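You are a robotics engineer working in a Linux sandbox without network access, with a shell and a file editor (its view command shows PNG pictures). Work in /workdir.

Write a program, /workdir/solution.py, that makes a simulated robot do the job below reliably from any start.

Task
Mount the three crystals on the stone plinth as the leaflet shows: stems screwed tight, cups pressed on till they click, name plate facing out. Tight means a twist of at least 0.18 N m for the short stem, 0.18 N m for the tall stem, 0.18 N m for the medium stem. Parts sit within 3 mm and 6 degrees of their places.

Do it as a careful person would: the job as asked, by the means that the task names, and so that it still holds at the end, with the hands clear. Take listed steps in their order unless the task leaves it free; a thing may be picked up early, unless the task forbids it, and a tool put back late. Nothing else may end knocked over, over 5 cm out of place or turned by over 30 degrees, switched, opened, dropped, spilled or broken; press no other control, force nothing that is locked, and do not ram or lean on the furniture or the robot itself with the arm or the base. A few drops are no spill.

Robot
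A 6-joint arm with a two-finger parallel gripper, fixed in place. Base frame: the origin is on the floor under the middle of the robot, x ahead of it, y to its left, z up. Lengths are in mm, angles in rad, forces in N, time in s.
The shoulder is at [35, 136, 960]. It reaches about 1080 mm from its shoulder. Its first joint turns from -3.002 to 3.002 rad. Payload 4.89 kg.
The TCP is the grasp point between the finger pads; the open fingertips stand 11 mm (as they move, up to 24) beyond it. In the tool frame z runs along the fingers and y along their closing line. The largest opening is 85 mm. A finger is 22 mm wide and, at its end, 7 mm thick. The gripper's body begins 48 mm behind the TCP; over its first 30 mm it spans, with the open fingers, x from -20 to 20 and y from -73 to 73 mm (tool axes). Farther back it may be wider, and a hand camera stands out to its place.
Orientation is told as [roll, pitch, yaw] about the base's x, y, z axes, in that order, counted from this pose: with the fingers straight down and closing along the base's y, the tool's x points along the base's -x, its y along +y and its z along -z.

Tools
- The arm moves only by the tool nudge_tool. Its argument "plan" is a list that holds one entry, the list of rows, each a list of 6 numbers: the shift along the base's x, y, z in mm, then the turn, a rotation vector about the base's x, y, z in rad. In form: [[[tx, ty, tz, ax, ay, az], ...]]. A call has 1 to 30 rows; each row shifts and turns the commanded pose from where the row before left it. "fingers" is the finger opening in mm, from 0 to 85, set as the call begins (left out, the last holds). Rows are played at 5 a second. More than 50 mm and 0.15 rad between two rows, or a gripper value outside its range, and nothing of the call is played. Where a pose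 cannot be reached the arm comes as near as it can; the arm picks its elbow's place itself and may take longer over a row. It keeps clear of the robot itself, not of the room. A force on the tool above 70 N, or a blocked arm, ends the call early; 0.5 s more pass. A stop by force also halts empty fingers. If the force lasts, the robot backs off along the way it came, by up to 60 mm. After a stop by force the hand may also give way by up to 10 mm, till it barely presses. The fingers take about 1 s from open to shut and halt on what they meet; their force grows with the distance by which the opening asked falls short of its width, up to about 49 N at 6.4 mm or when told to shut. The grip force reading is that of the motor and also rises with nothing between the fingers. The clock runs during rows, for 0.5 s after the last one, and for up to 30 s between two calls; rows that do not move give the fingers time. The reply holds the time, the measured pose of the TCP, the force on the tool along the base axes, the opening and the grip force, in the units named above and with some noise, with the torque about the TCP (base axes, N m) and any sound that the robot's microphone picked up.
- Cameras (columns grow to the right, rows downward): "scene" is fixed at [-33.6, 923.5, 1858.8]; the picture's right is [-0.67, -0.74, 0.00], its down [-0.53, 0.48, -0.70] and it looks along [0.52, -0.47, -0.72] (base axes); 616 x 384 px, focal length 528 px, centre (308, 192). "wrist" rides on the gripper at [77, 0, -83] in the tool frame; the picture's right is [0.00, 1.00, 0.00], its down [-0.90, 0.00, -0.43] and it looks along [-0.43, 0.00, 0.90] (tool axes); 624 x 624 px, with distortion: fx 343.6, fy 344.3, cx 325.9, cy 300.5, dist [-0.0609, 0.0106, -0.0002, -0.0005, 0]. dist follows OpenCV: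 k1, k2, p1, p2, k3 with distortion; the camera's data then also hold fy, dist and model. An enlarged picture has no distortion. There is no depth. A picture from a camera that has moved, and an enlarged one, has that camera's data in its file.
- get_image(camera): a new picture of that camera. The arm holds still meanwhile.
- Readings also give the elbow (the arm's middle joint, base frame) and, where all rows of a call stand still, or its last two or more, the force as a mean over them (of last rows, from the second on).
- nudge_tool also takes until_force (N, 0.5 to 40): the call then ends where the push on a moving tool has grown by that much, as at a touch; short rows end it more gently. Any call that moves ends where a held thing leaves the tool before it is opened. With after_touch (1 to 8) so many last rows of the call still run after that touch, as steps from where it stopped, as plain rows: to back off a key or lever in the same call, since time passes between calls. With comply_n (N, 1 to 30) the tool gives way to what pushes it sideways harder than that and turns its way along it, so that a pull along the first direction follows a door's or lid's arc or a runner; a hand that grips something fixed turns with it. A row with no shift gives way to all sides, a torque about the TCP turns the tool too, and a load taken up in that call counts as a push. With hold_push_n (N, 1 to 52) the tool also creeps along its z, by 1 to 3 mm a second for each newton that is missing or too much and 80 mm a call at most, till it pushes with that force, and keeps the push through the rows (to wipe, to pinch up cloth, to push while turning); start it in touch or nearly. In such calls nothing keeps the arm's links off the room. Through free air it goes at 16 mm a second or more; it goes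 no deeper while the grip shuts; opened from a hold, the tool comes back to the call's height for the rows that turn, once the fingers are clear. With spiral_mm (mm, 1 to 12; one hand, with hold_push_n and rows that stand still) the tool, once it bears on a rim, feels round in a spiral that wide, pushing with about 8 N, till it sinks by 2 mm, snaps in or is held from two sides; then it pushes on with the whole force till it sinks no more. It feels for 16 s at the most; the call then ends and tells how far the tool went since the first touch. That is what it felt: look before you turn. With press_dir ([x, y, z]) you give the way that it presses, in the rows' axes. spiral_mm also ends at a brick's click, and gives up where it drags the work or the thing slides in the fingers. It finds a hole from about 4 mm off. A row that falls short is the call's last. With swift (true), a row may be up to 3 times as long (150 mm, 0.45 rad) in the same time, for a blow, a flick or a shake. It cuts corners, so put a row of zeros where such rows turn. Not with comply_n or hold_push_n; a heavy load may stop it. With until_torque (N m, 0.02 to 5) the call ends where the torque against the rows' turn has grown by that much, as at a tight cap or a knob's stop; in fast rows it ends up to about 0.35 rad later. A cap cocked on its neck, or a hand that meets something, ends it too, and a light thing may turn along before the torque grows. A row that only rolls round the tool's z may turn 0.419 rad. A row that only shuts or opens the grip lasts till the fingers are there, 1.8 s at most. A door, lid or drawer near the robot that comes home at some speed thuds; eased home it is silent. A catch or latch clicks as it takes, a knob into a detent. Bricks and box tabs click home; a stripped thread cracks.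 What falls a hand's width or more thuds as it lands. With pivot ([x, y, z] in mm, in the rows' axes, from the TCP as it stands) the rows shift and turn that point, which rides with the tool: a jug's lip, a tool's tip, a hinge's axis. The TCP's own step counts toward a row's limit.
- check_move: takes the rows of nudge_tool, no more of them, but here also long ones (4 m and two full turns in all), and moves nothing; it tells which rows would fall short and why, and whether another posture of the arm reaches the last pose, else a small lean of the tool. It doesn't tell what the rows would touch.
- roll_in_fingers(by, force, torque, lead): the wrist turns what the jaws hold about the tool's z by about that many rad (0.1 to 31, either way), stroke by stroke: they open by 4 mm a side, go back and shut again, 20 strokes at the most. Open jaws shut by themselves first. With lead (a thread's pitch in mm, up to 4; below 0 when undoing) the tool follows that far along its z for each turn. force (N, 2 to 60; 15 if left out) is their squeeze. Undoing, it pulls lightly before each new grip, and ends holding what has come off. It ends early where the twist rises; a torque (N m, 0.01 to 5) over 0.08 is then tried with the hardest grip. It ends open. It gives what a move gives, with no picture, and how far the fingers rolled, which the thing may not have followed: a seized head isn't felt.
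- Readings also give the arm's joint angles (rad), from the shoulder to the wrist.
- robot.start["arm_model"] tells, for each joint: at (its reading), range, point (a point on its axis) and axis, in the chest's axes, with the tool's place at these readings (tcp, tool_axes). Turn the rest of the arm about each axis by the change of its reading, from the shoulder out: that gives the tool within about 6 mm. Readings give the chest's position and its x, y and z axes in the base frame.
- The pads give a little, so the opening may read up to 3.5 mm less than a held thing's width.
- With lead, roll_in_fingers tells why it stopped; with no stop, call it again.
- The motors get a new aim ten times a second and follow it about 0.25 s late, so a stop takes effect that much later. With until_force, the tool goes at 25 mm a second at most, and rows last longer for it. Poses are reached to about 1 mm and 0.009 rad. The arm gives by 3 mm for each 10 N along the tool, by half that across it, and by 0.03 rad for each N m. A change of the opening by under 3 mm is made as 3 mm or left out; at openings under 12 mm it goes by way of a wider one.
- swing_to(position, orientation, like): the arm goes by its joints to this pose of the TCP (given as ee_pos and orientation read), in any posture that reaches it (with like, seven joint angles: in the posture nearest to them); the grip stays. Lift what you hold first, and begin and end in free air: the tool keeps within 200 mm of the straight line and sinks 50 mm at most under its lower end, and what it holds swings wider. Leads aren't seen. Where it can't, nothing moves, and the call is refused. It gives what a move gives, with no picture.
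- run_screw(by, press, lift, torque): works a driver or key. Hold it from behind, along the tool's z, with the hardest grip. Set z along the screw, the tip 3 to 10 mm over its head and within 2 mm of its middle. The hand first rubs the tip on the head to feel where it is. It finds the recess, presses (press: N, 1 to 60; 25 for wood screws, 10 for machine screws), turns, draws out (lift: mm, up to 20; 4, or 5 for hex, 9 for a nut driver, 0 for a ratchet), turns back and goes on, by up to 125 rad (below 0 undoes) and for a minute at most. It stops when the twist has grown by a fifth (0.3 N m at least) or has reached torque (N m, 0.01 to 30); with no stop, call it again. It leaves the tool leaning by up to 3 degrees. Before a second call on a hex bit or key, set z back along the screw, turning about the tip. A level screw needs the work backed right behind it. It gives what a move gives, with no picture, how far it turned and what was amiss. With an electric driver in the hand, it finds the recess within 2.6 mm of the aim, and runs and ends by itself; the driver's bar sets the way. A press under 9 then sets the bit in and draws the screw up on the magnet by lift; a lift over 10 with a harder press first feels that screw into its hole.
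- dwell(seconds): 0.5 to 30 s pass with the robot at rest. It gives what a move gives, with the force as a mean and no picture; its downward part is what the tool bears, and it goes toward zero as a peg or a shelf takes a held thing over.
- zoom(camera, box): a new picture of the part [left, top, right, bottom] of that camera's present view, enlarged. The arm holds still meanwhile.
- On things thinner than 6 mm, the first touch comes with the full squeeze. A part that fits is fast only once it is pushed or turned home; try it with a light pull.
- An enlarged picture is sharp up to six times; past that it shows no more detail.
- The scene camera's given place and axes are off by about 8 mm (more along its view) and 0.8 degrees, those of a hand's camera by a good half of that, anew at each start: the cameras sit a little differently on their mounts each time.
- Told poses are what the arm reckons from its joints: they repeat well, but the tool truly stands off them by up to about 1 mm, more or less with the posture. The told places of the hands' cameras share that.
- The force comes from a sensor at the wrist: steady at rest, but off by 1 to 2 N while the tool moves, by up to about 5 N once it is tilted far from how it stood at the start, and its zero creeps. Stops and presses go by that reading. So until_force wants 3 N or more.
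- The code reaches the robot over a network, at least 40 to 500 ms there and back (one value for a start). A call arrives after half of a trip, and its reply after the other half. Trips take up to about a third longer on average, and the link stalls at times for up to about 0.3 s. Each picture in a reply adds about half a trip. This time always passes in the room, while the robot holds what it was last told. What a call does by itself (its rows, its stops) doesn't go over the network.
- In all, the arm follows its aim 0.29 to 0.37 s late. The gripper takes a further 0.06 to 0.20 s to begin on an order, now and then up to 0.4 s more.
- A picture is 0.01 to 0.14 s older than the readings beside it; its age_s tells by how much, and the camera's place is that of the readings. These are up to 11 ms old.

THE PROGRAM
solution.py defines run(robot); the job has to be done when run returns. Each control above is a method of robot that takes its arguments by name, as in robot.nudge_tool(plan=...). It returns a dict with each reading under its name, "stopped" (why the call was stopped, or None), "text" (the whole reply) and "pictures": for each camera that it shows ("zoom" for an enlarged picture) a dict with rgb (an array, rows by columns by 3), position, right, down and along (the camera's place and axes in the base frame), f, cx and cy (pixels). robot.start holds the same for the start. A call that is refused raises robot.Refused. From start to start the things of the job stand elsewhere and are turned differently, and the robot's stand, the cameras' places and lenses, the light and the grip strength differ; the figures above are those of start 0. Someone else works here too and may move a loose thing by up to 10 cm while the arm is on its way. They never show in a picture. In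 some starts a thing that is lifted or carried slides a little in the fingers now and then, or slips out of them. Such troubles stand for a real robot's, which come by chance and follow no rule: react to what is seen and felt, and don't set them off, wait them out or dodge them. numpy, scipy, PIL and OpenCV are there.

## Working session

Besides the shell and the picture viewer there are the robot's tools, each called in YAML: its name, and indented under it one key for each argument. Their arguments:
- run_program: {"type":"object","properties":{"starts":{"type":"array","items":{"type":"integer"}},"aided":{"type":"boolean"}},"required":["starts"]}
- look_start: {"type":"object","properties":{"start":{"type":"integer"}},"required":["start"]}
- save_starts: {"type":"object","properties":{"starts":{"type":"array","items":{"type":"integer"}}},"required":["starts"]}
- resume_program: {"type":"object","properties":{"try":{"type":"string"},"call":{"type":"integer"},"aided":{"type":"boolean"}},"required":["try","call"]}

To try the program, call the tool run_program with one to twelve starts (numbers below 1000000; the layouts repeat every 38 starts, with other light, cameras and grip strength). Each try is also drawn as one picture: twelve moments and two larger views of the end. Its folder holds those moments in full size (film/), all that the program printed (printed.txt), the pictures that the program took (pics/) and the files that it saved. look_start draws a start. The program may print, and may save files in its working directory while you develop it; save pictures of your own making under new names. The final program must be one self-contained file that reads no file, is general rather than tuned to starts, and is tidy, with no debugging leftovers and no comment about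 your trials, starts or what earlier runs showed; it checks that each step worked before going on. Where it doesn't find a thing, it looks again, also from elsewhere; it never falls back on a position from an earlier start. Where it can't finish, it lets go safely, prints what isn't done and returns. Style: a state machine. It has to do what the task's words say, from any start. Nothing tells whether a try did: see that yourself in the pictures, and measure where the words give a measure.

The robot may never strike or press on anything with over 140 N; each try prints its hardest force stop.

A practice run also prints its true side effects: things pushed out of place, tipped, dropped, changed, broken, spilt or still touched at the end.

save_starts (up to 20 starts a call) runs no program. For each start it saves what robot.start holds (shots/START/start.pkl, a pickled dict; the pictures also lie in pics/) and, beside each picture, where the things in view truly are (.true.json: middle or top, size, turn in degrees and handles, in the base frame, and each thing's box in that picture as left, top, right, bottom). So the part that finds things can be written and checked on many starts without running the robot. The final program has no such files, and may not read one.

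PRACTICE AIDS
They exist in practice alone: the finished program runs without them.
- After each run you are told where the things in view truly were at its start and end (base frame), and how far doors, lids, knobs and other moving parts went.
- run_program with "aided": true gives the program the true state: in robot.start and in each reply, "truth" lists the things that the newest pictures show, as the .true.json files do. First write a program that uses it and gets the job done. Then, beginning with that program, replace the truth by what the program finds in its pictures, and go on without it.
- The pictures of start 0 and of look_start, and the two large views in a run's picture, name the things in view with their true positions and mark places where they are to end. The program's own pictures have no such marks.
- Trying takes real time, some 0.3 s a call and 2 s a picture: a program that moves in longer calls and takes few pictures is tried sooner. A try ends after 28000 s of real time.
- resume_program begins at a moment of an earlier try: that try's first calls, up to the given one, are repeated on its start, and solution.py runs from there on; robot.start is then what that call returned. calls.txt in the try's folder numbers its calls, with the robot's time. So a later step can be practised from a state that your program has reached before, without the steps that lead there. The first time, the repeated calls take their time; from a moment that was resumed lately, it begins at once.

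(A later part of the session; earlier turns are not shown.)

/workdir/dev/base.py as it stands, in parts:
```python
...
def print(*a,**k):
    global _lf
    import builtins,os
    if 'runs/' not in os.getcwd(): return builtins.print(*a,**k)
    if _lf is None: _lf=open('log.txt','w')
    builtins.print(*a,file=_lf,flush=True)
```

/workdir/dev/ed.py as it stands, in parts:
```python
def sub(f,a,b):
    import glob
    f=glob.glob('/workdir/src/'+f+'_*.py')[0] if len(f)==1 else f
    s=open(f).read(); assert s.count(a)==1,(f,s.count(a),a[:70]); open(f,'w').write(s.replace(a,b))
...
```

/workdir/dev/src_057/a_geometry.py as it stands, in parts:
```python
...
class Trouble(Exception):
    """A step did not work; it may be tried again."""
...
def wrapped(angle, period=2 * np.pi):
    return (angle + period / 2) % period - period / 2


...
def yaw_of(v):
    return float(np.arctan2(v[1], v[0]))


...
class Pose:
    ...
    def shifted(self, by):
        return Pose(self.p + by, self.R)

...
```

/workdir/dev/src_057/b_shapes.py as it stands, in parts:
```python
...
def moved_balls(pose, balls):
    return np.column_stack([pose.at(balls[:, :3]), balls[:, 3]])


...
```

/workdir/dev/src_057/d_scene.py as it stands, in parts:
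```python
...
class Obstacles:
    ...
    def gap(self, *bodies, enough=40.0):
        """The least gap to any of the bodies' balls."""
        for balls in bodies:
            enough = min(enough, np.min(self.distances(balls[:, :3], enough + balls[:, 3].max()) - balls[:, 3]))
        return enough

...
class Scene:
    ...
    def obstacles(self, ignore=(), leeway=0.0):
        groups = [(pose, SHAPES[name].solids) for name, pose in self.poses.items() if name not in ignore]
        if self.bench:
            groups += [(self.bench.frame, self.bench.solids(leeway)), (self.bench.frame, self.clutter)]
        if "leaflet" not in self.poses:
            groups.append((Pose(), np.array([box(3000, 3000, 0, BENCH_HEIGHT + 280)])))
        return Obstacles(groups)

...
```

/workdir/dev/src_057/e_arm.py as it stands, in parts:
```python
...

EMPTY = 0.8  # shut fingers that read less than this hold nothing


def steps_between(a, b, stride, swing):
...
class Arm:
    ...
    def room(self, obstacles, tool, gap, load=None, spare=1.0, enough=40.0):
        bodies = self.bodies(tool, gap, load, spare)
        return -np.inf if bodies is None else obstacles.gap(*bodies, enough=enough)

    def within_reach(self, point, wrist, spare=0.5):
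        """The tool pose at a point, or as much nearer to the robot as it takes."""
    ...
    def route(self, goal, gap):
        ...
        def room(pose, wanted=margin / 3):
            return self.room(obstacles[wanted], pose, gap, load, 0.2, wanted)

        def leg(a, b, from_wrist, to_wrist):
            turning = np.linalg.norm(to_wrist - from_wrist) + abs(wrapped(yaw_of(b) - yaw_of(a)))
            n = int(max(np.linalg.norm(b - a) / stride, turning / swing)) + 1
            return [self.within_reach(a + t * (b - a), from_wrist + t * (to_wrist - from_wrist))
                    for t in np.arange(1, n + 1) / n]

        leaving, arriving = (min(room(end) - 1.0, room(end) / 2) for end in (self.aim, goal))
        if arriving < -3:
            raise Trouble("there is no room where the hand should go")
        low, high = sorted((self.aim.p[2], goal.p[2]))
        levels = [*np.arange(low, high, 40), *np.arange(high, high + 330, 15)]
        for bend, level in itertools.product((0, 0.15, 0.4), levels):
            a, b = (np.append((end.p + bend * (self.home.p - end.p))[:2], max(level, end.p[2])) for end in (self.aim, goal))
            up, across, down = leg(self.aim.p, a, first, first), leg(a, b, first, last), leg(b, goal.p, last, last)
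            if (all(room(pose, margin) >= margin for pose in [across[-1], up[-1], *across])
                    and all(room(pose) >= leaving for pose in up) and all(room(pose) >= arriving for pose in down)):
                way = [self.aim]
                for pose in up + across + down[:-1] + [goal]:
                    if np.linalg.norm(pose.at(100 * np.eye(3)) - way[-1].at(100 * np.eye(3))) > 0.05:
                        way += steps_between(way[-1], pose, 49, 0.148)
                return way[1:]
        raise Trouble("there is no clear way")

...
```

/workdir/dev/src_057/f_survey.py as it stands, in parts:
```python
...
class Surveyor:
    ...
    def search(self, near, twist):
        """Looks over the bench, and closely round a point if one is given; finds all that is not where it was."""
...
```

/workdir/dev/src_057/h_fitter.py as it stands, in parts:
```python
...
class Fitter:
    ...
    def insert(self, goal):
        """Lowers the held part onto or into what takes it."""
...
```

```bash
cd /workdir && grep -l "HOLD" runs/*/printed.txt | wc -l; ls runs/052_start99; grep -h "HOLD" runs/0*/*.txt 2>/dev/null | head -2 | cut -c1-200; python - <<'E'
import glob,re
vals=[]
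for f in glob.glob('/workdir/runs/0[3-5]*/*.txt'):
    prev=None
    for l in open(f,errors='ignore'):
        m=re.search(r'HOLD (.*?) stay (\S+) (\S+) slid (\S+) (\S+)',l)
        if m: prev=m
        if 'slid in the fingers' in l and prev:
            vals.append((float(prev.group(5)),prev.group(1))); prev=None
vals.sort(); print(len(vals)); print([ (round(v),n[:6]) for v,n in vals])
E
```

```text
0
calls.txt
film
film.png
log.txt
pics
pics.pkl
printed.txt
solution.py
states.txt
HOLD step plate [-0.55 -0.64 -0.5 ] [ 0.    -0.001  0.   ] 0.79
HOLD step plate [-0.54 -0.4  -0.33] [ 0.    -0.001  0.   ] 0.87
32
[(0, 'amethy'), (1, 'amethy'), (1, 'claw c'), (1, 'amethy'), (1, 'step p'), (2, 'short '), (2, 'medium'), (2, 'medium'), (4, 'claw c'), (4, 'medium'), (4, 'rose q'), (5, 'rose q'), (5, 'medium'), (5, 'rose q'), (5, 'step p'), (5, 'step p'), (6, 'medium'), (7, 'seleni'), (8, 'medium'), (8, 'deep c'), (11, 'amethy'), (11, 'tall s'), (14, 'amethy'), (14, 'step p'), (14, 'medium'), (15, 'step p'), (15, 'tall s'), (16, 'tall s'), (22, 'amethy'), (23, 'claw c'), (37, 'step p'), (40, 'tall s')]
```

```bash
cd /workdir && python - <<'E'
exec(open('/workdir/dev/ed.py').read())
sub('e','''EMPTY = 0.8  # shut fingers that read less than this hold nothing
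''','''EMPTY = 0.8  # shut fingers that read less than this hold nothing
SAG = 32.0  # the room kept under a carried thing, which may slide down in the fingers
''')
sub('e','''        def leg(a, b, from_wrist, to_wrist):
''','''        def clear_below(pose, depth):
            return load is None or obstacles[margin].gap(moved_balls(pose.shifted(-depth * Z), load), enough=1.0) > 0

        def leg(a, b, from_wrist, to_wrist):
''')
sub('e','''        for bend, level in itertools.product((0, 0.15, 0.4), levels):
''','''        for sag, bend, level in itertools.product((SAG, 0) if self.held else (0,), (0, 0.15, 0.4), levels):
''')
sub('e','''            if (all(room(pose, margin) >= margin for pose in [across[-1], up[-1], *across])
''','''            if (all(clear_below(pose, sag) and room(pose, margin) >= margin for pose in [across[-1], up[-1], *across])
''')
E
grep -n "def obstacles" -A22 src/d_scene.py | cut -c1-150; grep -n "def solid_distances" -A10 src/*.py | cut -c1-150; grep -n "\.route(" src/*.py | cut -c1-150; diff dev/src_057/e_arm.py src/e_arm.py | wc -l
```

```text
233:    def obstacles(self, ignore=(), leeway=0.0):
234-        groups = [(pose, SHAPES[name].solids) for name, pose in self.poses.items() if name not in ignore]
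235-        if self.bench:
236-            groups += [(self.bench.frame, self.bench.solids(leeway)), (self.bench.frame, self.clutter)]
237-        if "leaflet" not in self.poses:
238-            groups.append((Pose(), np.array([box(3000, 3000, 0, BENCH_HEIGHT + 280)])))
239-        return Obstacles(groups)
240-
241-    def screens(self, *ignore):
242-        """The known things, which may hide one another from a camera."""
243-        return Obstacles([(self.bench.frame, self.clutter[:0])]
244-                         + [(pose, SHAPES[name].solids) for name, pose in self.poses.items() if name not in ignore])
245-
246-
src/d_scene.py:3:def solid_distances(points, frames, solids):
src/d_scene.py-4-    """Signed distance of each point to each solid; frames holds the axes of each solid."""
src/d_scene.py-5-    q = np.abs((points - solids[:, None, :3]) @ frames).swapaxes(0, 1)
src/d_scene.py-6-    is_round = solids[:, 6] > 0
src/d_scene.py-7-    q[:, is_round, 0] = np.hypot(q[:, is_round, 0], q[:, is_round, 1])
src/d_scene.py-8-    q[:, is_round, 1] = 0
src/d_scene.py-9-    q -= solids[:, 3:6]
src/d_scene.py-10-    return np.linalg.norm(np.maximum(q, 0), axis=2) + np.minimum(q.max(2), 0)
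src/d_scene.py-11-
src/d_scene.py-12-
src/d_scene.py-13-def distances_to(name, pose, points):
src/e_arm.py:170:        stopped = self.play(self.route(goal, round(self.gap)), rest=1)
14
```

```bash
cd /workdir && python - <<'E'
exec(open('/workdir/dev/ed.py').read())
sub('e','SAG = 32.0  # the room kept under','SAG = 20.0  # extra room kept under')
sub('e','''        def clear_below(pose, depth):
            return load is None or obstacles[margin].gap(moved_balls(pose.shifted(-depth * Z), load), enough=1.0) > 0
''','''        def passable(pose, sag):
            slid = [moved_balls(pose.shifted(-sag * Z), load)] if sag else []
            return obstacles[margin].gap(*slid, enough=margin) >= margin and room(pose, margin) >= margin
''')
sub('e','all(clear_below(pose, sag) and room(pose, margin) >= margin for pose','all(passable(pose, sag) for pose')
sub('e','''                way = [self.aim]
''','''                if self.held: print("ROUTE", self.held, sag, bend, round(level - goal.p[2]), round(level - self.aim.p[2]))  # DEV
                way = [self.aim]
''')
E
diff dev/src_057/e_arm.py src/e_arm.py; grep -n "def solids" -A8 src/d_scene.py | cut -c1-150; python build.py dev && cat sm.sh
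```

```text
3a4
> SAG = 20.0  # extra room kept under a carried thing, which may slide down in the fingers
137a139,142
>         def passable(pose, sag):
>             slid = [moved_balls(pose.shifted(-sag * Z), load)] if sag else []
>             return obstacles[margin].gap(*slid, enough=margin) >= margin and room(pose, margin) >= margin
> 
149c154
<         for bend, level in itertools.product((0, 0.15, 0.4), levels):
---
>         for sag, bend, level in itertools.product((SAG, 0) if self.held else (0,), (0, 0.15, 0.4), levels):
152c157
<             if (all(room(pose, margin) >= margin for pose in [across[-1], up[-1], *across])
---
>             if (all(passable(pose, sag) for pose in [across[-1], up[-1], *across])
153a159
>                 if self.held: print("ROUTE", self.held, sag, bend, round(level - goal.p[2]), round(level - self.aim.p[2]))  # DEV
99:    def solids(self, leeway=0.0):
100-        """The top, and walls taken to stand behind it and at its ends, leeway away."""
101-        (x, y), (hx, hy) = (self.high + self.low) / 2, (self.high - self.low) / 2
102-        walls = [box(100, 3000, -700, 2000, x + hx + leeway + 100, y)]
103-        walls += [box(3000, 100, -700, 2000, x, y + side * (hy + leeway + 100)) for side in (-1, 1)]
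104-        return np.array([box(hx + 10, hy, -100, 0, x, y), *walls])
105-
106-
107-class Obstacles:
# sm.sh RUNPREFIX : one-line summaries
for d in /workdir/runs/$1*; do echo "--- $(basename $d): $(grep -c '^Mounted' $d/log.txt) mounted; $(tail -1 $d/log.txt | cut -c1-60)"; grep -n '^Setback' $d/log.txt | sed 's/Setback: //; s/the //g' | awk -F: '{if($2==p){c++}else{if(p)print l":" p (c>1?" x"c:"");p=$2;l=$1;c=1}}END{if(p)print l":" p (c>1?" x"c:"")}' | cut -c1-110 | head -${2:-30}; tail -3 $d/printed.txt | cut -c1-200; done
```

run_program:
  starts: [1039,1036,1040,1019]

```text
start 1039: the program ran to its end; ended at 2754 s after 1368 calls; force stops 0; side effects: cs tower on the floor; picture: runs/063_start1039/film.png
truly, at the start (base frame, mm): stone plinth middle [418.0, -723.0, 764.0], turned 70.0 degrees; step plate middle [286.0, -630.0, 761.0], turned -132.0 degrees; name plate middle [204.0, -932.0, 765.0], turned -135.0 degrees; rose quartz ball middle [245.0, -527.0, 764.0], turned 164.0 degrees; amethyst point middle [327.0, -888.0, 778.0], turned 154.0 degrees; selenite tower middle [97.0, -725.0, 774.0], turned -106.0 degrees; short stem middle [640.0, -605.0, 753.0], turned -104.0 degrees; claw cup middle [543.0, -580.0, 767.0], turned -120.0 degrees; tall stem middle [615.0, -563.0, 759.0], turned -67.0 degrees; deep cup middle [436.0, -391.0, 756.0], turned -20.0 degrees; medium stem middle [362.0, -485.0, 753.0], turned 107.0 degrees; wide cup middle [704.0, -498.0, 750.0], turned 67.0 degrees; peg board middle [551.0, -514.0, 749.0], turned -130.0 degrees; blue plug middle [709.0, -349.0, 746.0], turned -135.0 degrees; blue lead middle [669.0, -258.0, 743.0]; plate rest middle [286.0, -630.0, 749.0], turned -132.0 degrees
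truly, at the end (base frame, mm): stone plinth middle [418.0, -723.0, 764.0], turned 70.0 degrees; step plate middle [405.0, -719.0, 776.0], turned -110.0 degrees; name plate middle [204.0, -932.0, 765.0], turned -135.0 degrees; rose quartz ball middle [377.0, -793.0, 864.0], turned 174.0 degrees; amethyst point middle [405.0, -719.0, 931.0], turned 159.0 degrees; short stem middle [377.0, -793.0, 806.0], turned 21.0 degrees; claw cup middle [377.0, -793.0, 841.0], turned -140.0 degrees; tall stem middle [405.0, -718.0, 833.0], turned 31.0 degrees; deep cup middle [405.0, -718.0, 895.0], turned -49.0 degrees; medium stem middle [433.0, -643.0, 818.0], turned 107.0 degrees; wide cup middle [433.0, -643.0, 860.0], turned 23.0 degrees; peg board middle [551.0, -514.0, 749.0], turned -130.0 degrees; blue plug middle [709.0, -349.0, 746.0], turned -135.0 degrees; blue lead middle [669.0, -258.0, 743.0]; plate rest middle [286.0, -630.0, 749.0], turned -132.0 degrees; blue plug middle [760.0, -298.0, 746.0], turned -135.0 degrees

start 1036: the program ran to its end; ended at 1435 s after 703 calls; force stops 0; side effects: none; picture: runs/063_start1036/film.png
truly, at the start (base frame, mm): stone plinth middle [904.0, 251.0, 764.0], turned 95.0 degrees; step plate middle [667.0, 258.0, 761.0], turned -80.0 degrees; name plate middle [814.0, -28.0, 765.0], turned -103.0 degrees; rose quartz ball middle [776.0, 131.0, 764.0], turned 129.0 degrees; amethyst point middle [761.0, 233.0, 778.0], turned 152.0 degrees; selenite tower middle [917.0, 66.0, 774.0], turned -173.0 degrees; short stem middle [594.0, 315.0, 753.0], turned -103.0 degrees; claw cup middle [724.0, 490.0, 767.0], turned -166.0 degrees; tall stem middle [778.0, 414.0, 757.0], turned -34.0 degrees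; deep cup middle [641.0, 489.0, 756.0], turned 174.0 degrees; medium stem middle [706.0, 422.0, 753.0], turned -51.0 degrees; wide cup middle [730.0, 563.0, 760.0], turned 162.0 degrees; plate rest middle [667.0, 258.0, 749.0], turned -80.0 degrees; crystal board middle [741.0, -11.0, 749.0], turned -103.0 degrees
truly, at the end (base frame, mm): stone plinth middle [893.0, 247.0, 764.0], turned 95.0 degrees; step plate middle [879.0, 246.0, 776.0], turned -84.0 degrees; name plate middle [929.0, 251.0, 789.0], turned 95.0 degrees; rose quartz ball middle [887.0, 166.0, 864.0], turned 135.0 degrees; amethyst point middle [879.0, 247.0, 931.0], turned 140.0 degrees; selenite tower middle [872.0, 326.0, 897.0], turned -153.0 degrees; short stem middle [887.0, 166.0, 806.0], turned 93.0 degrees; claw cup middle [887.0, 166.0, 841.0], turned 156.0 degrees; tall stem middle [879.0, 246.0, 833.0], turned 123.0 degrees; deep cup middle [879.0, 246.0, 895.0], turned 152.0 degrees; medium stem middle [872.0, 326.0, 818.0], turned 164.0 degrees; wide cup middle [872.0, 326.0, 860.0], turned 138.0 degrees; plate rest middle [667.0, 258.0, 749.0], turned -80.0 degrees; crystal board middle [741.0, -11.0, 749.0], turned -103.0 degrees

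start 1040: the program ran to its end; ended at 1536 s after 722 calls; force stops 0; side effects: none; picture: runs/063_start1040/film.png
truly, at the start (base frame, mm): stone plinth middle [920.0, 262.0, 764.0], turned -84.0 degrees; step plate middle [654.0, 182.0, 761.0], turned -76.0 degrees; name plate middle [956.0, 6.0, 765.0], turned -93.0 degrees; rose quartz ball middle [868.0, -113.0, 764.0], turned 41.0 degrees; amethyst point middle [791.0, -158.0, 778.0], turned -6.0 degrees; selenite tower middle [729.0, -74.0, 774.0], turned 114.0 degrees; short stem middle [622.0, 477.0, 753.0], turned 104.0 degrees; claw cup middle [766.0, 326.0, 757.0], turned -60.0 degrees; tall stem middle [608.0, 372.0, 750.0], turned 111.0 degrees; deep cup middle [691.0, 440.0, 766.0], turned 71.0 degrees; medium stem middle [645.0, 541.0, 753.0], turned -18.0 degrees; wide cup middle [731.0, 639.0, 750.0], turned -42.0 degrees
truly, at the end (base frame, mm): stone plinth middle [919.0, 262.0, 764.0], turned -84.0 degrees; step plate middle [934.0, 263.0, 776.0], turned -84.0 degrees; name plate middle [884.0, 258.0, 789.0], turned -84.0 degrees; rose quartz ball middle [925.0, 343.0, 864.0], turned 63.0 degrees; amethyst point middle [934.0, 263.0, 931.0], turned 21.0 degrees; selenite tower middle [942.0, 184.0, 897.0], turned 137.0 degrees; short stem middle [925.0, 343.0, 806.0], turned 143.0 degrees; claw cup middle [925.0, 343.0, 841.0], turned -24.0 degrees; tall stem middle [933.0, 263.0, 833.0], turned -147.0 degrees; deep cup middle [933.0, 263.0, 895.0], turned 55.0 degrees; medium stem middle [942.0, 184.0, 818.0], turned 55.0 degrees; wide cup middle [942.0, 184.0, 860.0], turned -65.0 degrees

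start 1019: the program ran to its end; ended at 1620 s after 704 calls; force stops 0; side effects: none; picture: runs/063_start1019/film.png
truly, at the start (base frame, mm): stone plinth middle [861.0, -33.0, 764.0], turned 47.0 degrees; step plate middle [689.0, -32.0, 761.0], turned -90.0 degrees; name plate middle [869.0, -326.0, 765.0], turned -108.0 degrees; rose quartz ball middle [668.0, -384.0, 764.0], turned 25.0 degrees; amethyst point middle [716.0, -263.0, 788.0], turned 117.0 degrees; selenite tower middle [638.0, -217.0, 774.0], turned 102.0 degrees; short stem middle [624.0, 108.0, 753.0], turned 93.0 degrees; claw cup middle [631.0, 201.0, 757.0], turned -74.0 degrees; tall stem middle [947.0, 242.0, 759.0], turned -55.0 degrees; deep cup middle [620.0, -133.0, 756.0], turned 165.0 degrees; medium stem middle [954.0, 177.0, 753.0], turned 13.0 degrees; wide cup middle [833.0, 336.0, 750.0], turned -32.0 degrees; plate rest middle [689.0, -32.0, 749.0], turned -90.0 degrees; peg board middle [814.0, 184.0, 749.0], turned -91.0 degrees; blue lead middle [705.0, 440.0, 743.0]; blue plug middle [798.0, 404.0, 746.0], turned -90.0 degrees
truly, at the end (base frame, mm): stone plinth middle [861.0, -33.0, 764.0], turned 47.0 degrees; step plate middle [851.0, -23.0, 776.0], turned -133.0 degrees; name plate middle [887.0, -58.0, 789.0], turned 47.0 degrees; rose quartz ball middle [796.0, -82.0, 864.0], turned 57.0 degrees; amethyst point middle [851.0, -24.0, 931.0], turned 121.0 degrees; selenite tower middle [906.0, 35.0, 897.0], turned 122.0 degrees; short stem middle [796.0, -82.0, 806.0], turned 156.0 degrees; tall stem middle [851.0, -23.0, 833.0], turned 94.0 degrees; deep cup middle [851.0, -23.0, 895.0], turned -177.0 degrees; medium stem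 middle [906.0, 35.0, 818.0], turned -138.0 degrees; wide cup middle [906.0, 35.0, 860.0], turned -38.0 degrees; plate rest middle [689.0, -32.0, 749.0], turned -90.0 degrees; peg board middle [814.0, 184.0, 749.0], turned -91.0 degrees; blue lead middle [705.0, 440.0, 743.0]; blue plug middle [798.0, 404.0, 746.0], turned -90.0 degrees
```

```bash
cd /workdir && cp dev/final_057.py solution.py; ./sm.sh 063 6 | grep -v "^truly\|^$" | cut -c1-140; n=$(grep -n "Mounted: amethyst" runs/063_start1039/log.txt | cut -d: -f1); sed -n "$n,$((n+26))p" runs/063_start1039/log.txt | cut -c1-170; grep -h ROUTE runs/063_*/log.txt | awk '{print $(NF-3),$(NF-2),$(NF-1)}' | sort | uniq -c | tr '\n' ';'
```

```text
--- 063_start1019: 11 mounted; The crystal stand is complete.
786:wide cup is not fast yet.
--- 063_start1036: 11 mounted; The crystal stand is complete.
--- 063_start1039: 9 mounted; Not done: selenite tower, name plate.
506:medium stem slid in fingers.
985:selenite tower left fingers.
1042:selenite tower is nowhere to be seen. x20
--- 063_start1040: 11 mounted; The crystal stand is complete.
680:claw cup is not fast yet.
Mounted: amethyst point.
== locate amethyst point (call 639, cpu 131, real 1400)
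#640 t1454 travel<look_round<inspect 12 | [190.9,-670.2,879.8] [-0.722,0.059,-0.571] F[2.2,2.1,0.2] M[-0.25,0.21,0.07] g85.3/0 
#641 pic149 look_round<inspect<locate
#642 t1457 travel<look_round<inspect 10 | [170.2,-769.7,898.6] [0.042,0.316,-0.490] F[1.2,1.7,1.0] M[-0.29,0.07,0.09] g85.3/0 
#643 pic150 look_round<inspect<locate
#644 t1461 travel<look_round<inspect 10 | [43.6,-759.5,911.6] [0.457,-0.293,-1.047] F[-0.9,-0.1,-1.7] M[0.00,-0.23,-0.02] g85.3/0 
#645 pic151 look_round<inspect<locate
INSPECT selenite tower 0.62 [ 0.2 -0.3 -0.9] 
== decide selenite tower (call 645, cpu 132, real 1408)
MISFIT selenite tower 345.5 -123.0 0.0
MISFIT selenite tower 345.5 -123.0 0.0
== grasp selenite tower (call 645, cpu 133, real 1409)
MOVE selenite tower True w 38 slant 0 open 54 merit 22.7 [ 433. -643.  862.] 1.0
#646 t1464 fingers<travel<take 1 fingers=54.0| [43.5,-759.2,911.6] [0.457,-0.293,-1.047] F[-0.7,0.1,-1.4] M[-0.02,-0.22,-0.04] g54.4/0 
#647 t1468 travel<take<grasp 14 | [97.4,-724.7,816.9] [0.001,-0.004,-1.731] F[0.7,1.0,0.5] M[-0.17,0.07,0.03] g54.4/0 
#648 pic152 take<grasp
LAST LOOK selenite tower 0.4 0.65 
#649 t1472 take<grasp 10 until_force=9.0| [97.4,-724.7,772.4] [0.001,-0.005,-1.731] F[0.2,0.7,0.3] M[-0.11,0.00,0.01] g54.4/0 
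#650 t1474 fingers<take<grasp 1 fingers=0.0| [97.4,-724.6,772.4] [0.003,-0.004,-1.731] F[0.3,0.8,0.4] M[-0.16,-0.01,0.01] g37.6/52 
#651 t1475 fingers<take<grasp 1 fingers=0.0| [97.4,-724.6,772.4] [0.003,-0.003,-1.730] F[0.4,0.9,0.5] M[-0.15,0.02,0.01] g37.6/51 
#652 pic153 picture_hold<take<grasp
HOLD selenite tower stay 0.49 0.8 slid 0.53 1.7 held:  seen: 
#653 t1477 lift<grasp 5 until_force=16.0| [97.5,-724.0,796.0] [0.002,-0.004,-1.731] F[0.2,0.9,-1.4] M[-0.15,0.00,0.00] g37.6/52 
== carry selenite tower (call 653, cpu 133, real 1419)
ROUTE selenite tower 20.0 0 15 143
#654 t1479 travel<carry 22 | [97.5,-724.8,924.3] [0.002,-0.005,-1.730] F[0.0,0.9,0.0] M[-0.16,-0.02,-0.01] g0.0/22 heard: thud, thud; stopped in row 6: the held thing lef
      1 20.0 0 105;      2 20.0 0 120;      1 20.0 0 135;     31 20.0 0 15;      1 20.0 0 18;      1 20.0 0 210;      9 20.0 0 30;      6 20.0 0 45;      1 20.0 0 56;      2 20.0 0 60;      1 20.0 0 61;      1 20.0 0 62;      2 20.0 0 75;
```

View /workdir/runs/063_start1039/film.png

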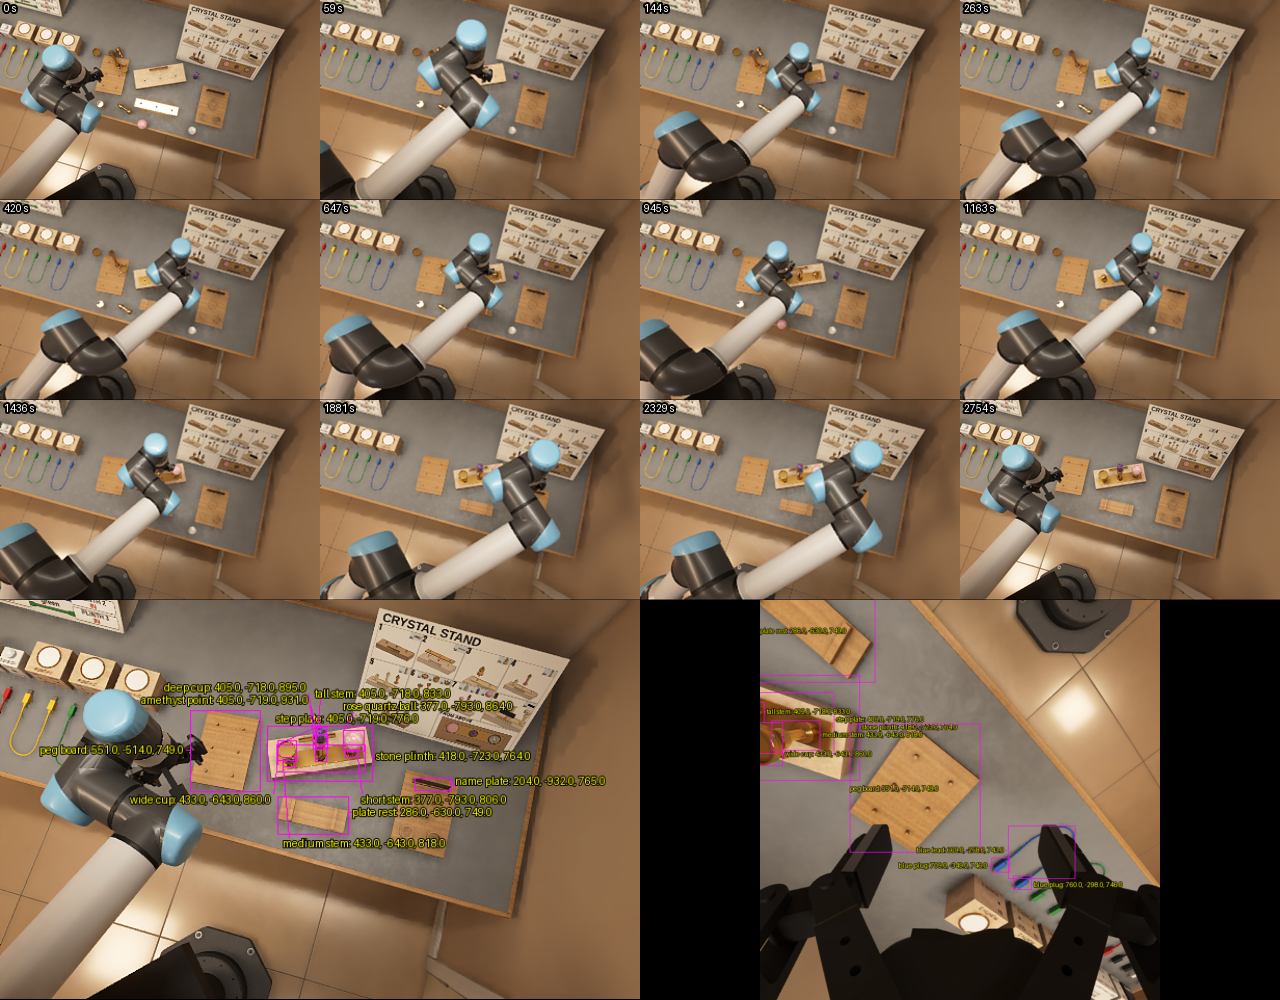

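```bash
cd /workdir && python - <<'E'
import glob,re
import numpy as np
rows=[]
for f in sorted(glob.glob('/workdir/runs/0[2-6]*/log.txt')):
    L=open(f,errors='ignore').read().splitlines()
    for i,l in enumerate(L):
        m=re.match(r'Setback: the (.*) left the fingers',l)
        if not m: continue
        name=m.group(1)
        back=[x for x in L[max(0,i-6):i] if x.startswith('#') and '| [' in x]
        if not back: continue
        p=np.array(eval(re.search(r'\| (\[.*?\])',back[-1]).group(1)))
        where=[x for x in back if 'left the' in x]
        kind=where[0].split()[2][:12] if where else '?'
        q=None
        for j in range(i,len(L)):
            if L[j].startswith('MOVE '+name):
                t=[x for x in L[j:j+14] if 'until_force' in x and 'take' in x]
                if t: q=np.array(eval(re.search(r'\| (\[.*?\])',t[0]).group(1))); break
        rows.append((round(p[2]-739),name[:9],kind,None if q is None else round(np.linalg.norm((q-p)[:2])),f.split('/')[-2][:3]))
rows.sort(key=lambda r:r[0])
print(len(rows)); print('; '.join(' '.join(map(str,r)) for r in rows))
E
```

```text
58
43 step plat lift<grasp 5 022; 54 short ste travel<carry 28 021; 55 tall stem lift<grasp 16 052; 56 short ste lift<grasp 31 024; 56 tall stem lift<grasp 74 042; 56 medium st lift<grasp 15 044; 57 short ste lift<grasp 5 024; 61 step plat travel<put_b None 034; 62 short ste travel<carry 9 049; 63 deep cup lift<grasp 8 021; 63 step plat lift<grasp 1 042; 64 step plat lift<grasp 1 030; 68 short ste lift<grasp 0 021; 72 name plat lift<grasp 1 023; 76 amethyst  travel<carry 26 047; 80 medium st travel<carry 62 052; 83 claw cup travel<carry 85 044; 91 step plat travel<carry 33 049; 91 step plat travel<carry 103 052; 92 step plat travel<carry 43 022; 92 step plat travel<carry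 34 024; 92 step plat travel<carry None 030; 92 short ste travel<carry 104 047; 92 step plat travel<carry 34 052; 93 step plat travel<carry 161 051; 93 short ste travel<carry 11 054; 96 step plat travel<carry 53 022; 106 wide cup travel<carry 53 023; 107 name plat travel<carry 114 051; 110 short ste travel<carry 90 030; 111 step plat travel<carry None 045; 120 tall stem travel<carry 33 030; 133 amethyst  travel<carry 49 052; 137 medium st travel<carry 92 047; 140 selenite  travel<carry 43 023; 140 medium st travel<carry 64 047; 143 deep cup travel<carry 40 024; 148 name plat travel<carry 1 042; 157 name plat travel<carry 54 032; 160 tall stem travel<carry 26 021; 162 name plat travel<carry 55 030; 166 tall stem travel<carry 147 052; 167 amethyst  carry 4 032; 168 amethyst  travel<carry 90 049; 181 medium st travel<carry 1 052; 185 selenite  travel<carry None 063; 191 amethyst  travel<carry 54 044; 197 amethyst  travel<carry 109 047; 209 name plat travel<carry 80 030; 209 name plat travel<carry 12 044; 210 wide cup travel<carry 110 049; 211 wide cup travel<carry 78 049; 219 selenite  travel<carry None 042; 271 name plat travel<carry 132 042; 284 name plat travel<carry 134 044; 285 name plat travel<carry 57 023; 289 selenite  travel<carry 11 030; 328 step plat travel<look_ None 021
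```

```bash
cd /workdir && cp dev/src_057/e_arm.py src/e_arm.py && python - <<'E'
exec(open('/workdir/dev/ed.py').read())
sub('e','''EMPTY = 0.8  # shut fingers that read less than this hold nothing
''','''EMPTY = 0.8  # shut fingers that read less than this hold nothing
SAG = 20.0  # extra room kept under a carried thing, which may slide down in the fingers
''')
s=open('src/e_arm.py').read()
i=s.index('        def leg(a, b, from_wrist, to_wrist):')
j=s.index('                way = [self.aim]')
new='''        def passable(point, wrist, sag):
            pose = self.within_reach(point, wrist)
            slid = [moved_balls(pose.shifted(-sag * Z), load)] if sag else []
            return obstacles[margin].gap(*slid, enough=margin) >= margin and room(pose, margin) >= margin

        def leg(a, b, from_wrist, to_wrist):
            """Stations (point, wrist) from a to b."""
            turning = np.linalg.norm(to_wrist - from_wrist) + abs(wrapped(yaw_of(b) - yaw_of(a)))
            n = int(max(np.linalg.norm(b - a) / stride, turning / swing)) + 1
            return [(a + t * (b - a), from_wrist + t * (to_wrist - from_wrist)) for t in np.linspace(0, 1, n + 1)]

        def lowered(stations, sag):
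            """The stations with their climb put off as long as may be, so that a load has less far to fall."""
            heights = [stations[-1][0][2]]
            for (x, y, top), wrist in stations[-2::-1]:
                choices = np.arange(max(self.aim.p[2], heights[0] - stride), top, stride / 2)
                heights.insert(0, next((z for z in choices if passable(np.array([x, y, z]), wrist, sag)), top))
            return [(np.array([x, y, min(z, top)]), wrist)
                    for ((x, y, top), wrist), z in zip(stations, np.maximum.accumulate(heights))]

        leaving, arriving = (min(room(end) - 1.0, room(end) / 2) for end in (self.aim, goal))
        if arriving < -3:
            raise Trouble("there is no room where the hand should go")
        low, high = sorted((self.aim.p[2], goal.p[2]))
        levels = [*np.arange(low, high, 40), *np.arange(high, high + 330, 15)]
        for sag, bend, level in itertools.product((SAG, 0) if self.held else (0,), (0, 0.15, 0.4), levels):
            a, b = (np.append((end.p + bend * (self.home.p - end.p))[:2], max(level, end.p[2])) for end in (self.aim, goal))
            stations = leg(a, b, first, last)
            if sag and passable(b, last, sag):
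                stations = lowered(stations, sag)
            if not all(passable(*station, sag) for station in [stations[-1], *stations[:-1]]):
                continue
            legs = leg(self.aim.p, stations[0][0], first, first), stations, leg(b, goal.p, last, last)
            up, across, down = ([self.within_reach(*station) for station in part[1:]] for part in legs)
            if all(room(pose) >= leaving for pose in up) and all(room(pose) >= arriving for pose in down):
                if self.held: print("ROUTE", self.held, sag, bend, round(level - goal.p[2]), "|", *[round(p.p[2] - self.aim.p[2]) for p in [up[-1]] + across])  # DEV
'''
open('src/e_arm.py','w').write(s[:i]+new+s[j:])
E
sed -n '/def route/,/there is no clear way/p' src/e_arm.py | tail -12 | cut -c1-150; python build.py dev
```

```text
            if not all(passable(*station, sag) for station in [stations[-1], *stations[:-1]]):
                continue
            legs = leg(self.aim.p, stations[0][0], first, first), stations, leg(b, goal.p, last, last)
            up, across, down = ([self.within_reach(*station) for station in part[1:]] for part in legs)
            if all(room(pose) >= leaving for pose in up) and all(room(pose) >= arriving for pose in down):
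                if self.held: print("ROUTE", self.held, sag, bend, round(level - goal.p[2]), "|", *[round(p.p[2] - self.aim.p[2]) for p in [up[-1]] + 
                way = [self.aim]
                for pose in up + across + down[:-1] + [goal]:
                    if np.linalg.norm(pose.at(100 * np.eye(3)) - way[-1].at(100 * np.eye(3))) > 0.05:
                        way += steps_between(way[-1], pose, 49, 0.148)
                return way[1:]
        raise Trouble("there is no clear way")
```

run_program:
  starts: [1039,1021,1022,1024]

```text
start 1039: the program ran to its end; ended at 1631 s after 728 calls; force stops 0; side effects: none; picture: runs/064_start1039/film.png
truly, at the start (base frame, mm): stone plinth middle [418.0, -723.0, 764.0], turned 70.0 degrees; step plate middle [286.0, -630.0, 761.0], turned -132.0 degrees; name plate middle [204.0, -932.0, 765.0], turned -135.0 degrees; rose quartz ball middle [245.0, -527.0, 764.0], turned 164.0 degrees; amethyst point middle [327.0, -888.0, 778.0], turned 154.0 degrees; selenite tower middle [97.0, -725.0, 774.0], turned -106.0 degrees; short stem middle [640.0, -605.0, 753.0], turned -104.0 degrees; claw cup middle [543.0, -580.0, 767.0], turned -120.0 degrees; tall stem middle [615.0, -563.0, 759.0], turned -67.0 degrees; deep cup middle [436.0, -391.0, 756.0], turned -20.0 degrees; medium stem middle [362.0, -485.0, 753.0], turned 107.0 degrees; wide cup middle [704.0, -498.0, 750.0], turned 67.0 degrees; peg board middle [551.0, -514.0, 749.0], turned -130.0 degrees; blue plug middle [709.0, -349.0, 746.0], turned -135.0 degrees; blue lead middle [669.0, -258.0, 743.0]; plate rest middle [286.0, -630.0, 749.0], turned -132.0 degrees
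truly, at the end (base frame, mm): stone plinth middle [418.0, -723.0, 764.0], turned 70.0 degrees; step plate middle [405.0, -719.0, 776.0], turned -110.0 degrees; name plate middle [452.0, -735.0, 789.0], turned 70.0 degrees; rose quartz ball middle [377.0, -793.0, 864.0], turned 174.0 degrees; amethyst point middle [405.0, -718.0, 931.0], turned 160.0 degrees; selenite tower middle [433.0, -643.0, 897.0], turned -73.0 degrees; short stem middle [377.0, -793.0, 806.0], turned 26.0 degrees; claw cup middle [377.0, -793.0, 841.0], turned -140.0 degrees; tall stem middle [405.0, -718.0, 833.0], turned 29.0 degrees; deep cup middle [405.0, -718.0, 895.0], turned -49.0 degrees; medium stem middle [433.0, -643.0, 818.0], turned 116.0 degrees; wide cup middle [433.0, -643.0, 860.0], turned 14.0 degrees; peg board middle [551.0, -514.0, 749.0], turned -130.0 degrees; blue plug middle [709.0, -349.0, 746.0], turned -135.0 degrees; blue lead middle [669.0, -258.0, 743.0]; plate rest middle [286.0, -630.0, 749.0], turned -132.0 degrees

start 1021: the program ran to its end; ended at 1406 s after 690 calls; force stops 0; side effects: none; picture: runs/064_start1021/film.png
truly, at the start (base frame, mm): stone plinth middle [536.0, -471.0, 764.0], turned -135.0 degrees; step plate middle [435.0, -416.0, 761.0], turned -142.0 degrees; name plate middle [354.0, -620.0, 765.0], turned -125.0 degrees; rose quartz ball middle [170.0, -713.0, 764.0], turned 38.0 degrees; amethyst point middle [311.0, -817.0, 778.0], turned -142.0 degrees; selenite tower middle [535.0, -636.0, 774.0], turned -43.0 degrees; short stem middle [824.0, -230.0, 753.0], turned 143.0 degrees; claw cup middle [717.0, -148.0, 757.0], turned 177.0 degrees; tall stem middle [519.0, -217.0, 753.0], turned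 147.0 degrees; deep cup middle [586.0, -251.0, 766.0], turned -124.0 degrees; medium stem middle [646.0, -317.0, 763.0], turned -117.0 degrees; wide cup middle [660.0, -529.0, 750.0], turned -8.0 degrees; blue lead middle [810.0, -46.0, 743.0]; peg board middle [689.0, -286.0, 749.0], turned -135.0 degrees; blue plug middle [850.0, -137.0, 746.0], turned -135.0 degrees; blue plug middle [901.0, -86.0, 746.0], turned -135.0 degrees
truly, at the end (base frame, mm): stone plinth middle [536.0, -471.0, 764.0], turned -135.0 degrees; step plate middle [546.0, -480.0, 776.0], turned -135.0 degrees; name plate middle [511.0, -446.0, 789.0], turned -135.0 degrees; rose quartz ball middle [603.0, -424.0, 864.0], turned 83.0 degrees; amethyst point middle [546.0, -481.0, 931.0], turned -106.0 degrees; selenite tower middle [489.0, -536.0, 897.0], turned -37.0 degrees; short stem middle [603.0, -424.0, 806.0], turned -124.0 degrees; tall stem middle [546.0, -480.0, 833.0], turned 56.0 degrees; deep cup middle [546.0, -480.0, 895.0], turned -140.0 degrees; medium stem middle [489.0, -537.0, 818.0], turned 53.0 degrees; wide cup middle [489.0, -537.0, 860.0], turned -20.0 degrees; blue lead middle [810.0, -46.0, 743.0]; peg board middle [689.0, -286.0, 749.0], turned -135.0 degrees; blue plug middle [850.0, -137.0, 746.0], turned -135.0 degrees; blue plug middle [901.0, -86.0, 746.0], turned -135.0 degrees; green lead middle [902.0, 46.0, 743.0]

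start 1022: the program ran to its end; ended at 1635 s after 789 calls; force stops 1, the hardest at 70 N; side effects: none; picture: runs/064_start1022/film.png
truly, at the start (base frame, mm): stone plinth middle [463.0, -601.0, 764.0], turned -161.0 degrees; step plate middle [369.0, -466.0, 761.0], turned -136.0 degrees; name plate middle [311.0, -771.0, 765.0], turned -135.0 degrees; rose quartz ball middle [364.0, -807.0, 764.0], turned -25.0 degrees; amethyst point middle [237.0, -689.0, 788.0], turned 147.0 degrees; selenite tower middle [195.0, -820.0, 774.0], turned 179.0 degrees; short stem middle [334.0, -387.0, 753.0], turned 69.0 degrees; claw cup middle [742.0, -597.0, 757.0], turned 120.0 degrees; tall stem middle [588.0, -319.0, 763.0], turned -33.0 degrees; deep cup middle [810.0, -374.0, 756.0], turned -68.0 degrees; medium stem middle [479.0, -314.0, 753.0], turned 135.0 degrees; wide cup middle [610.0, -194.0, 750.0], turned 85.0 degrees; blue lead middle [739.0, -116.0, 743.0]; blue plug middle [779.0, -208.0, 746.0], turned -135.0 degrees; green lead middle [831.0, -25.0, 743.0]; blue plug middle [830.0, -157.0, 746.0], turned -135.0 degrees
truly, at the end (base frame, mm): stone plinth middle [463.0, -601.0, 764.0], turned -161.0 degrees; step plate middle [467.0, -614.0, 776.0], turned -161.0 degrees; name plate middle [451.0, -567.0, 789.0], turned -161.0 degrees; rose quartz ball middle [543.0, -589.0, 864.0], turned -6.0 degrees; amethyst point middle [467.0, -615.0, 931.0], turned 123.0 degrees; selenite tower middle [392.0, -639.0, 897.0], turned -170.0 degrees; short stem middle [543.0, -589.0, 806.0], turned 122.0 degrees; claw cup middle [543.0, -589.0, 841.0], turned 49.0 degrees; tall stem middle [467.0, -614.0, 833.0], turned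 102.0 degrees; deep cup middle [467.0, -614.0, 895.0], turned -110.0 degrees; medium stem middle [391.0, -640.0, 818.0], turned 149.0 degrees; wide cup middle [391.0, -640.0, 860.0], turned 62.0 degrees; blue lead middle [739.0, -116.0, 743.0]; blue plug middle [779.0, -208.0, 746.0], turned -135.0 degrees; green lead middle [831.0, -25.0, 743.0]; blue plug middle [830.0, -157.0, 746.0], turned -135.0 degrees

start 1024: the program ran to its end; ended at 1525 s after 717 calls; force stops 0; side effects: none; picture: runs/064_start1024/film.png
truly, at the start (base frame, mm): stone plinth middle [896.0, 271.0, 764.0], turned 90.0 degrees; step plate middle [661.0, 276.0, 761.0], turned -83.0 degrees; name plate middle [865.0, 25.0, 765.0], turned -90.0 degrees; rose quartz ball middle [809.0, -114.0, 764.0], turned -137.0 degrees; amethyst point middle [717.0, -93.0, 778.0], turned -22.0 degrees; selenite tower middle [792.0, 200.0, 774.0], turned 89.0 degrees; short stem middle [873.0, 512.0, 760.0], turned -17.0 degrees; claw cup middle [738.0, 436.0, 757.0], turned -71.0 degrees; tall stem middle [801.0, 346.0, 753.0], turned -96.0 degrees; deep cup middle [715.0, 558.0, 766.0], turned -32.0 degrees; medium stem middle [717.0, 279.0, 753.0], turned -106.0 degrees; wide cup middle [952.0, 455.0, 750.0], turned 1.0 degrees; plate rest middle [661.0, 276.0, 749.0], turned -83.0 degrees; crystal board middle [790.0, 25.0, 749.0], turned -90.0 degrees
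truly, at the end (base frame, mm): stone plinth middle [887.0, 269.0, 764.0], turned 91.0 degrees; step plate middle [874.0, 269.0, 776.0], turned -89.0 degrees; name plate middle [924.0, 269.0, 789.0], turned 91.0 degrees; rose quartz ball middle [874.0, 188.0, 864.0], turned -46.0 degrees; amethyst point middle [874.0, 269.0, 931.0], turned 16.0 degrees; selenite tower middle [872.0, 349.0, 897.0], turned 91.0 degrees; short stem middle [874.0, 188.0, 806.0], turned 61.0 degrees; claw cup middle [874.0, 188.0, 841.0], turned -89.0 degrees; tall stem middle [873.0, 268.0, 833.0], turned 151.0 degrees; deep cup middle [873.0, 268.0, 895.0], turned -55.0 degrees; medium stem middle [872.0, 348.0, 818.0], turned 110.0 degrees; wide cup middle [872.0, 348.0, 860.0], turned 53.0 degrees; plate rest middle [661.0, 276.0, 749.0], turned -83.0 degrees; crystal board middle [790.0, 25.0, 749.0], turned -90.0 degrees
```

```bash
cd /workdir && cp dev/final_057.py solution.py; ./sm.sh 064 8 | grep -v "^truly\|^$" | cut -c1-140; grep -h ROUTE runs/064_start1039/log.txt runs/064_start1024/log.txt | cut -c7-130; grep -h ROUTE runs/064_*/log.txt | cut -d'|' -f1 | awk '{print $(NF-2),$(NF-1)}' | sort | uniq -c
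```

```text
--- 064_start1021: 11 mounted; The crystal stand is complete.
--- 064_start1022: 11 mounted; The crystal stand is complete.
494:medium stem slid in fingers.
802:wide cup left fingers.
931:wide cup is not fast yet.
--- 064_start1024: 11 mounted; The crystal stand is complete.
--- 064_start1039: 11 mounted; The crystal stand is complete.
757:wide cup left fingers.
step plate 20.0 0 15 | 12 12 18 30 30 43 43
short stem 20.0 0 30 | 12 12 25 25 25 25 35 35 35 35 35 35 35 35 35 35 35 35 35
short stem 20.0 0 15 | 12 12 24 49 62 62 62 62 62 62
tall stem 20.0 0 30 | 40 40 40 40 40 40 40 40 53 53 53 53 53 53 53 53 53
tall stem 20.0 0 15 | 12 12 37 62 62 62 62 62
medium stem 20.0 0 45 | 12 12 15 28 28 40 40 53 53 53 53 53 53 53 53 53 53 53 53 53 53 53 53
medium stem 20.0 0 15 | 12 12 12 12 12 24 49 49 49 62 62
claw cup 20.0 0 60 | 16 28 41 53 78 91 116 141 141 141 141 141
deep cup 20.0 0 15 | 12 12 12 12 25 25 25 48 73 98 123 123 123 148 161
wide cup 20.0 0 15 | 12 19 31 31 31 31 31 31 31 56 81 106 131 131
wide cup 20.0 0 15 | 12 25 25 25 25 25 34 59 84 109 121
rose quartz ball 20.0 0 45 | 12 13 26 26 26 51 76 101 126 151 151 151 151
amethyst point 20.0 0 15 | 83 108 133 158 158 158 158 183 183
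selenite tower 20.0 0 15 | 12 12 12 12 18 30 30 30 43 68 93 118 143 143 143
name plate 20.0 0 210 | 25 25 25 25 25 25 25 25 25 25 25 25 25 25 29 54 67 79 104 117 142 154 154 154 154 179 204 229 242 24
tall stem 20.0 0 30 | 12 12 25 25 32 32 32 32 32 32 44 44 44 44 44 44 44 44 44 44
step plate 20.0 0 75 | 40 65 90 103 103 103 103 103 103 103
short stem 20.0 0 77 | 12 12 12 12 12 25 50 50 50 50 50 50 50 50 50 50 50 50 62 75 75 75 75 75 75
short stem 20.0 0 30 | 12 12 12 12 15 27 27 27 27 27 27 27 27 27 27 27 27 27 27 27 27 40
short stem 20.0 0 30 | 14 39 64 76 76 76 76
tall stem 20.0 0 15 | 12 12 12 24 49 49 62 62
medium stem 20.0 0 30 | 12 13 26 26 26 26 26 38 38 38 38 38 38 38 38 38 38 38 38
medium stem 20.0 0 15 | 12 12 12 24 49 49 62 62
claw cup 20.0 0 45 | 12 12 12 12 35 60 85 110 135 135 135 135 135
deep cup 20.0 0 15 | 12 12 25 25 25 25 25 25 25 50 75 100 113 138 150
wide cup 20.0 0 15 | 12 12 18 30 43 43 43 55 80 105 118 130 130 130
rose quartz ball 20.0 0 30 | 12 12 12 25 25 25 48 48 48 61 61 61 73 98 123 136 136 136
amethyst point 20.0 0 15 | 12 12 33 33 33 33 33 33 58 83 108 133 158 158 158 183 183
selenite tower 20.0 0 105 | 132 157 182 207 232 232 232 232
name plate 20.0 0 210 | 16 29 29 29 29 29 29 29 29 29 29 54 66 66 79 79 91 116 141 154 154 154 154 154 154 166 191 216 229 2
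     61 20.0 0
```

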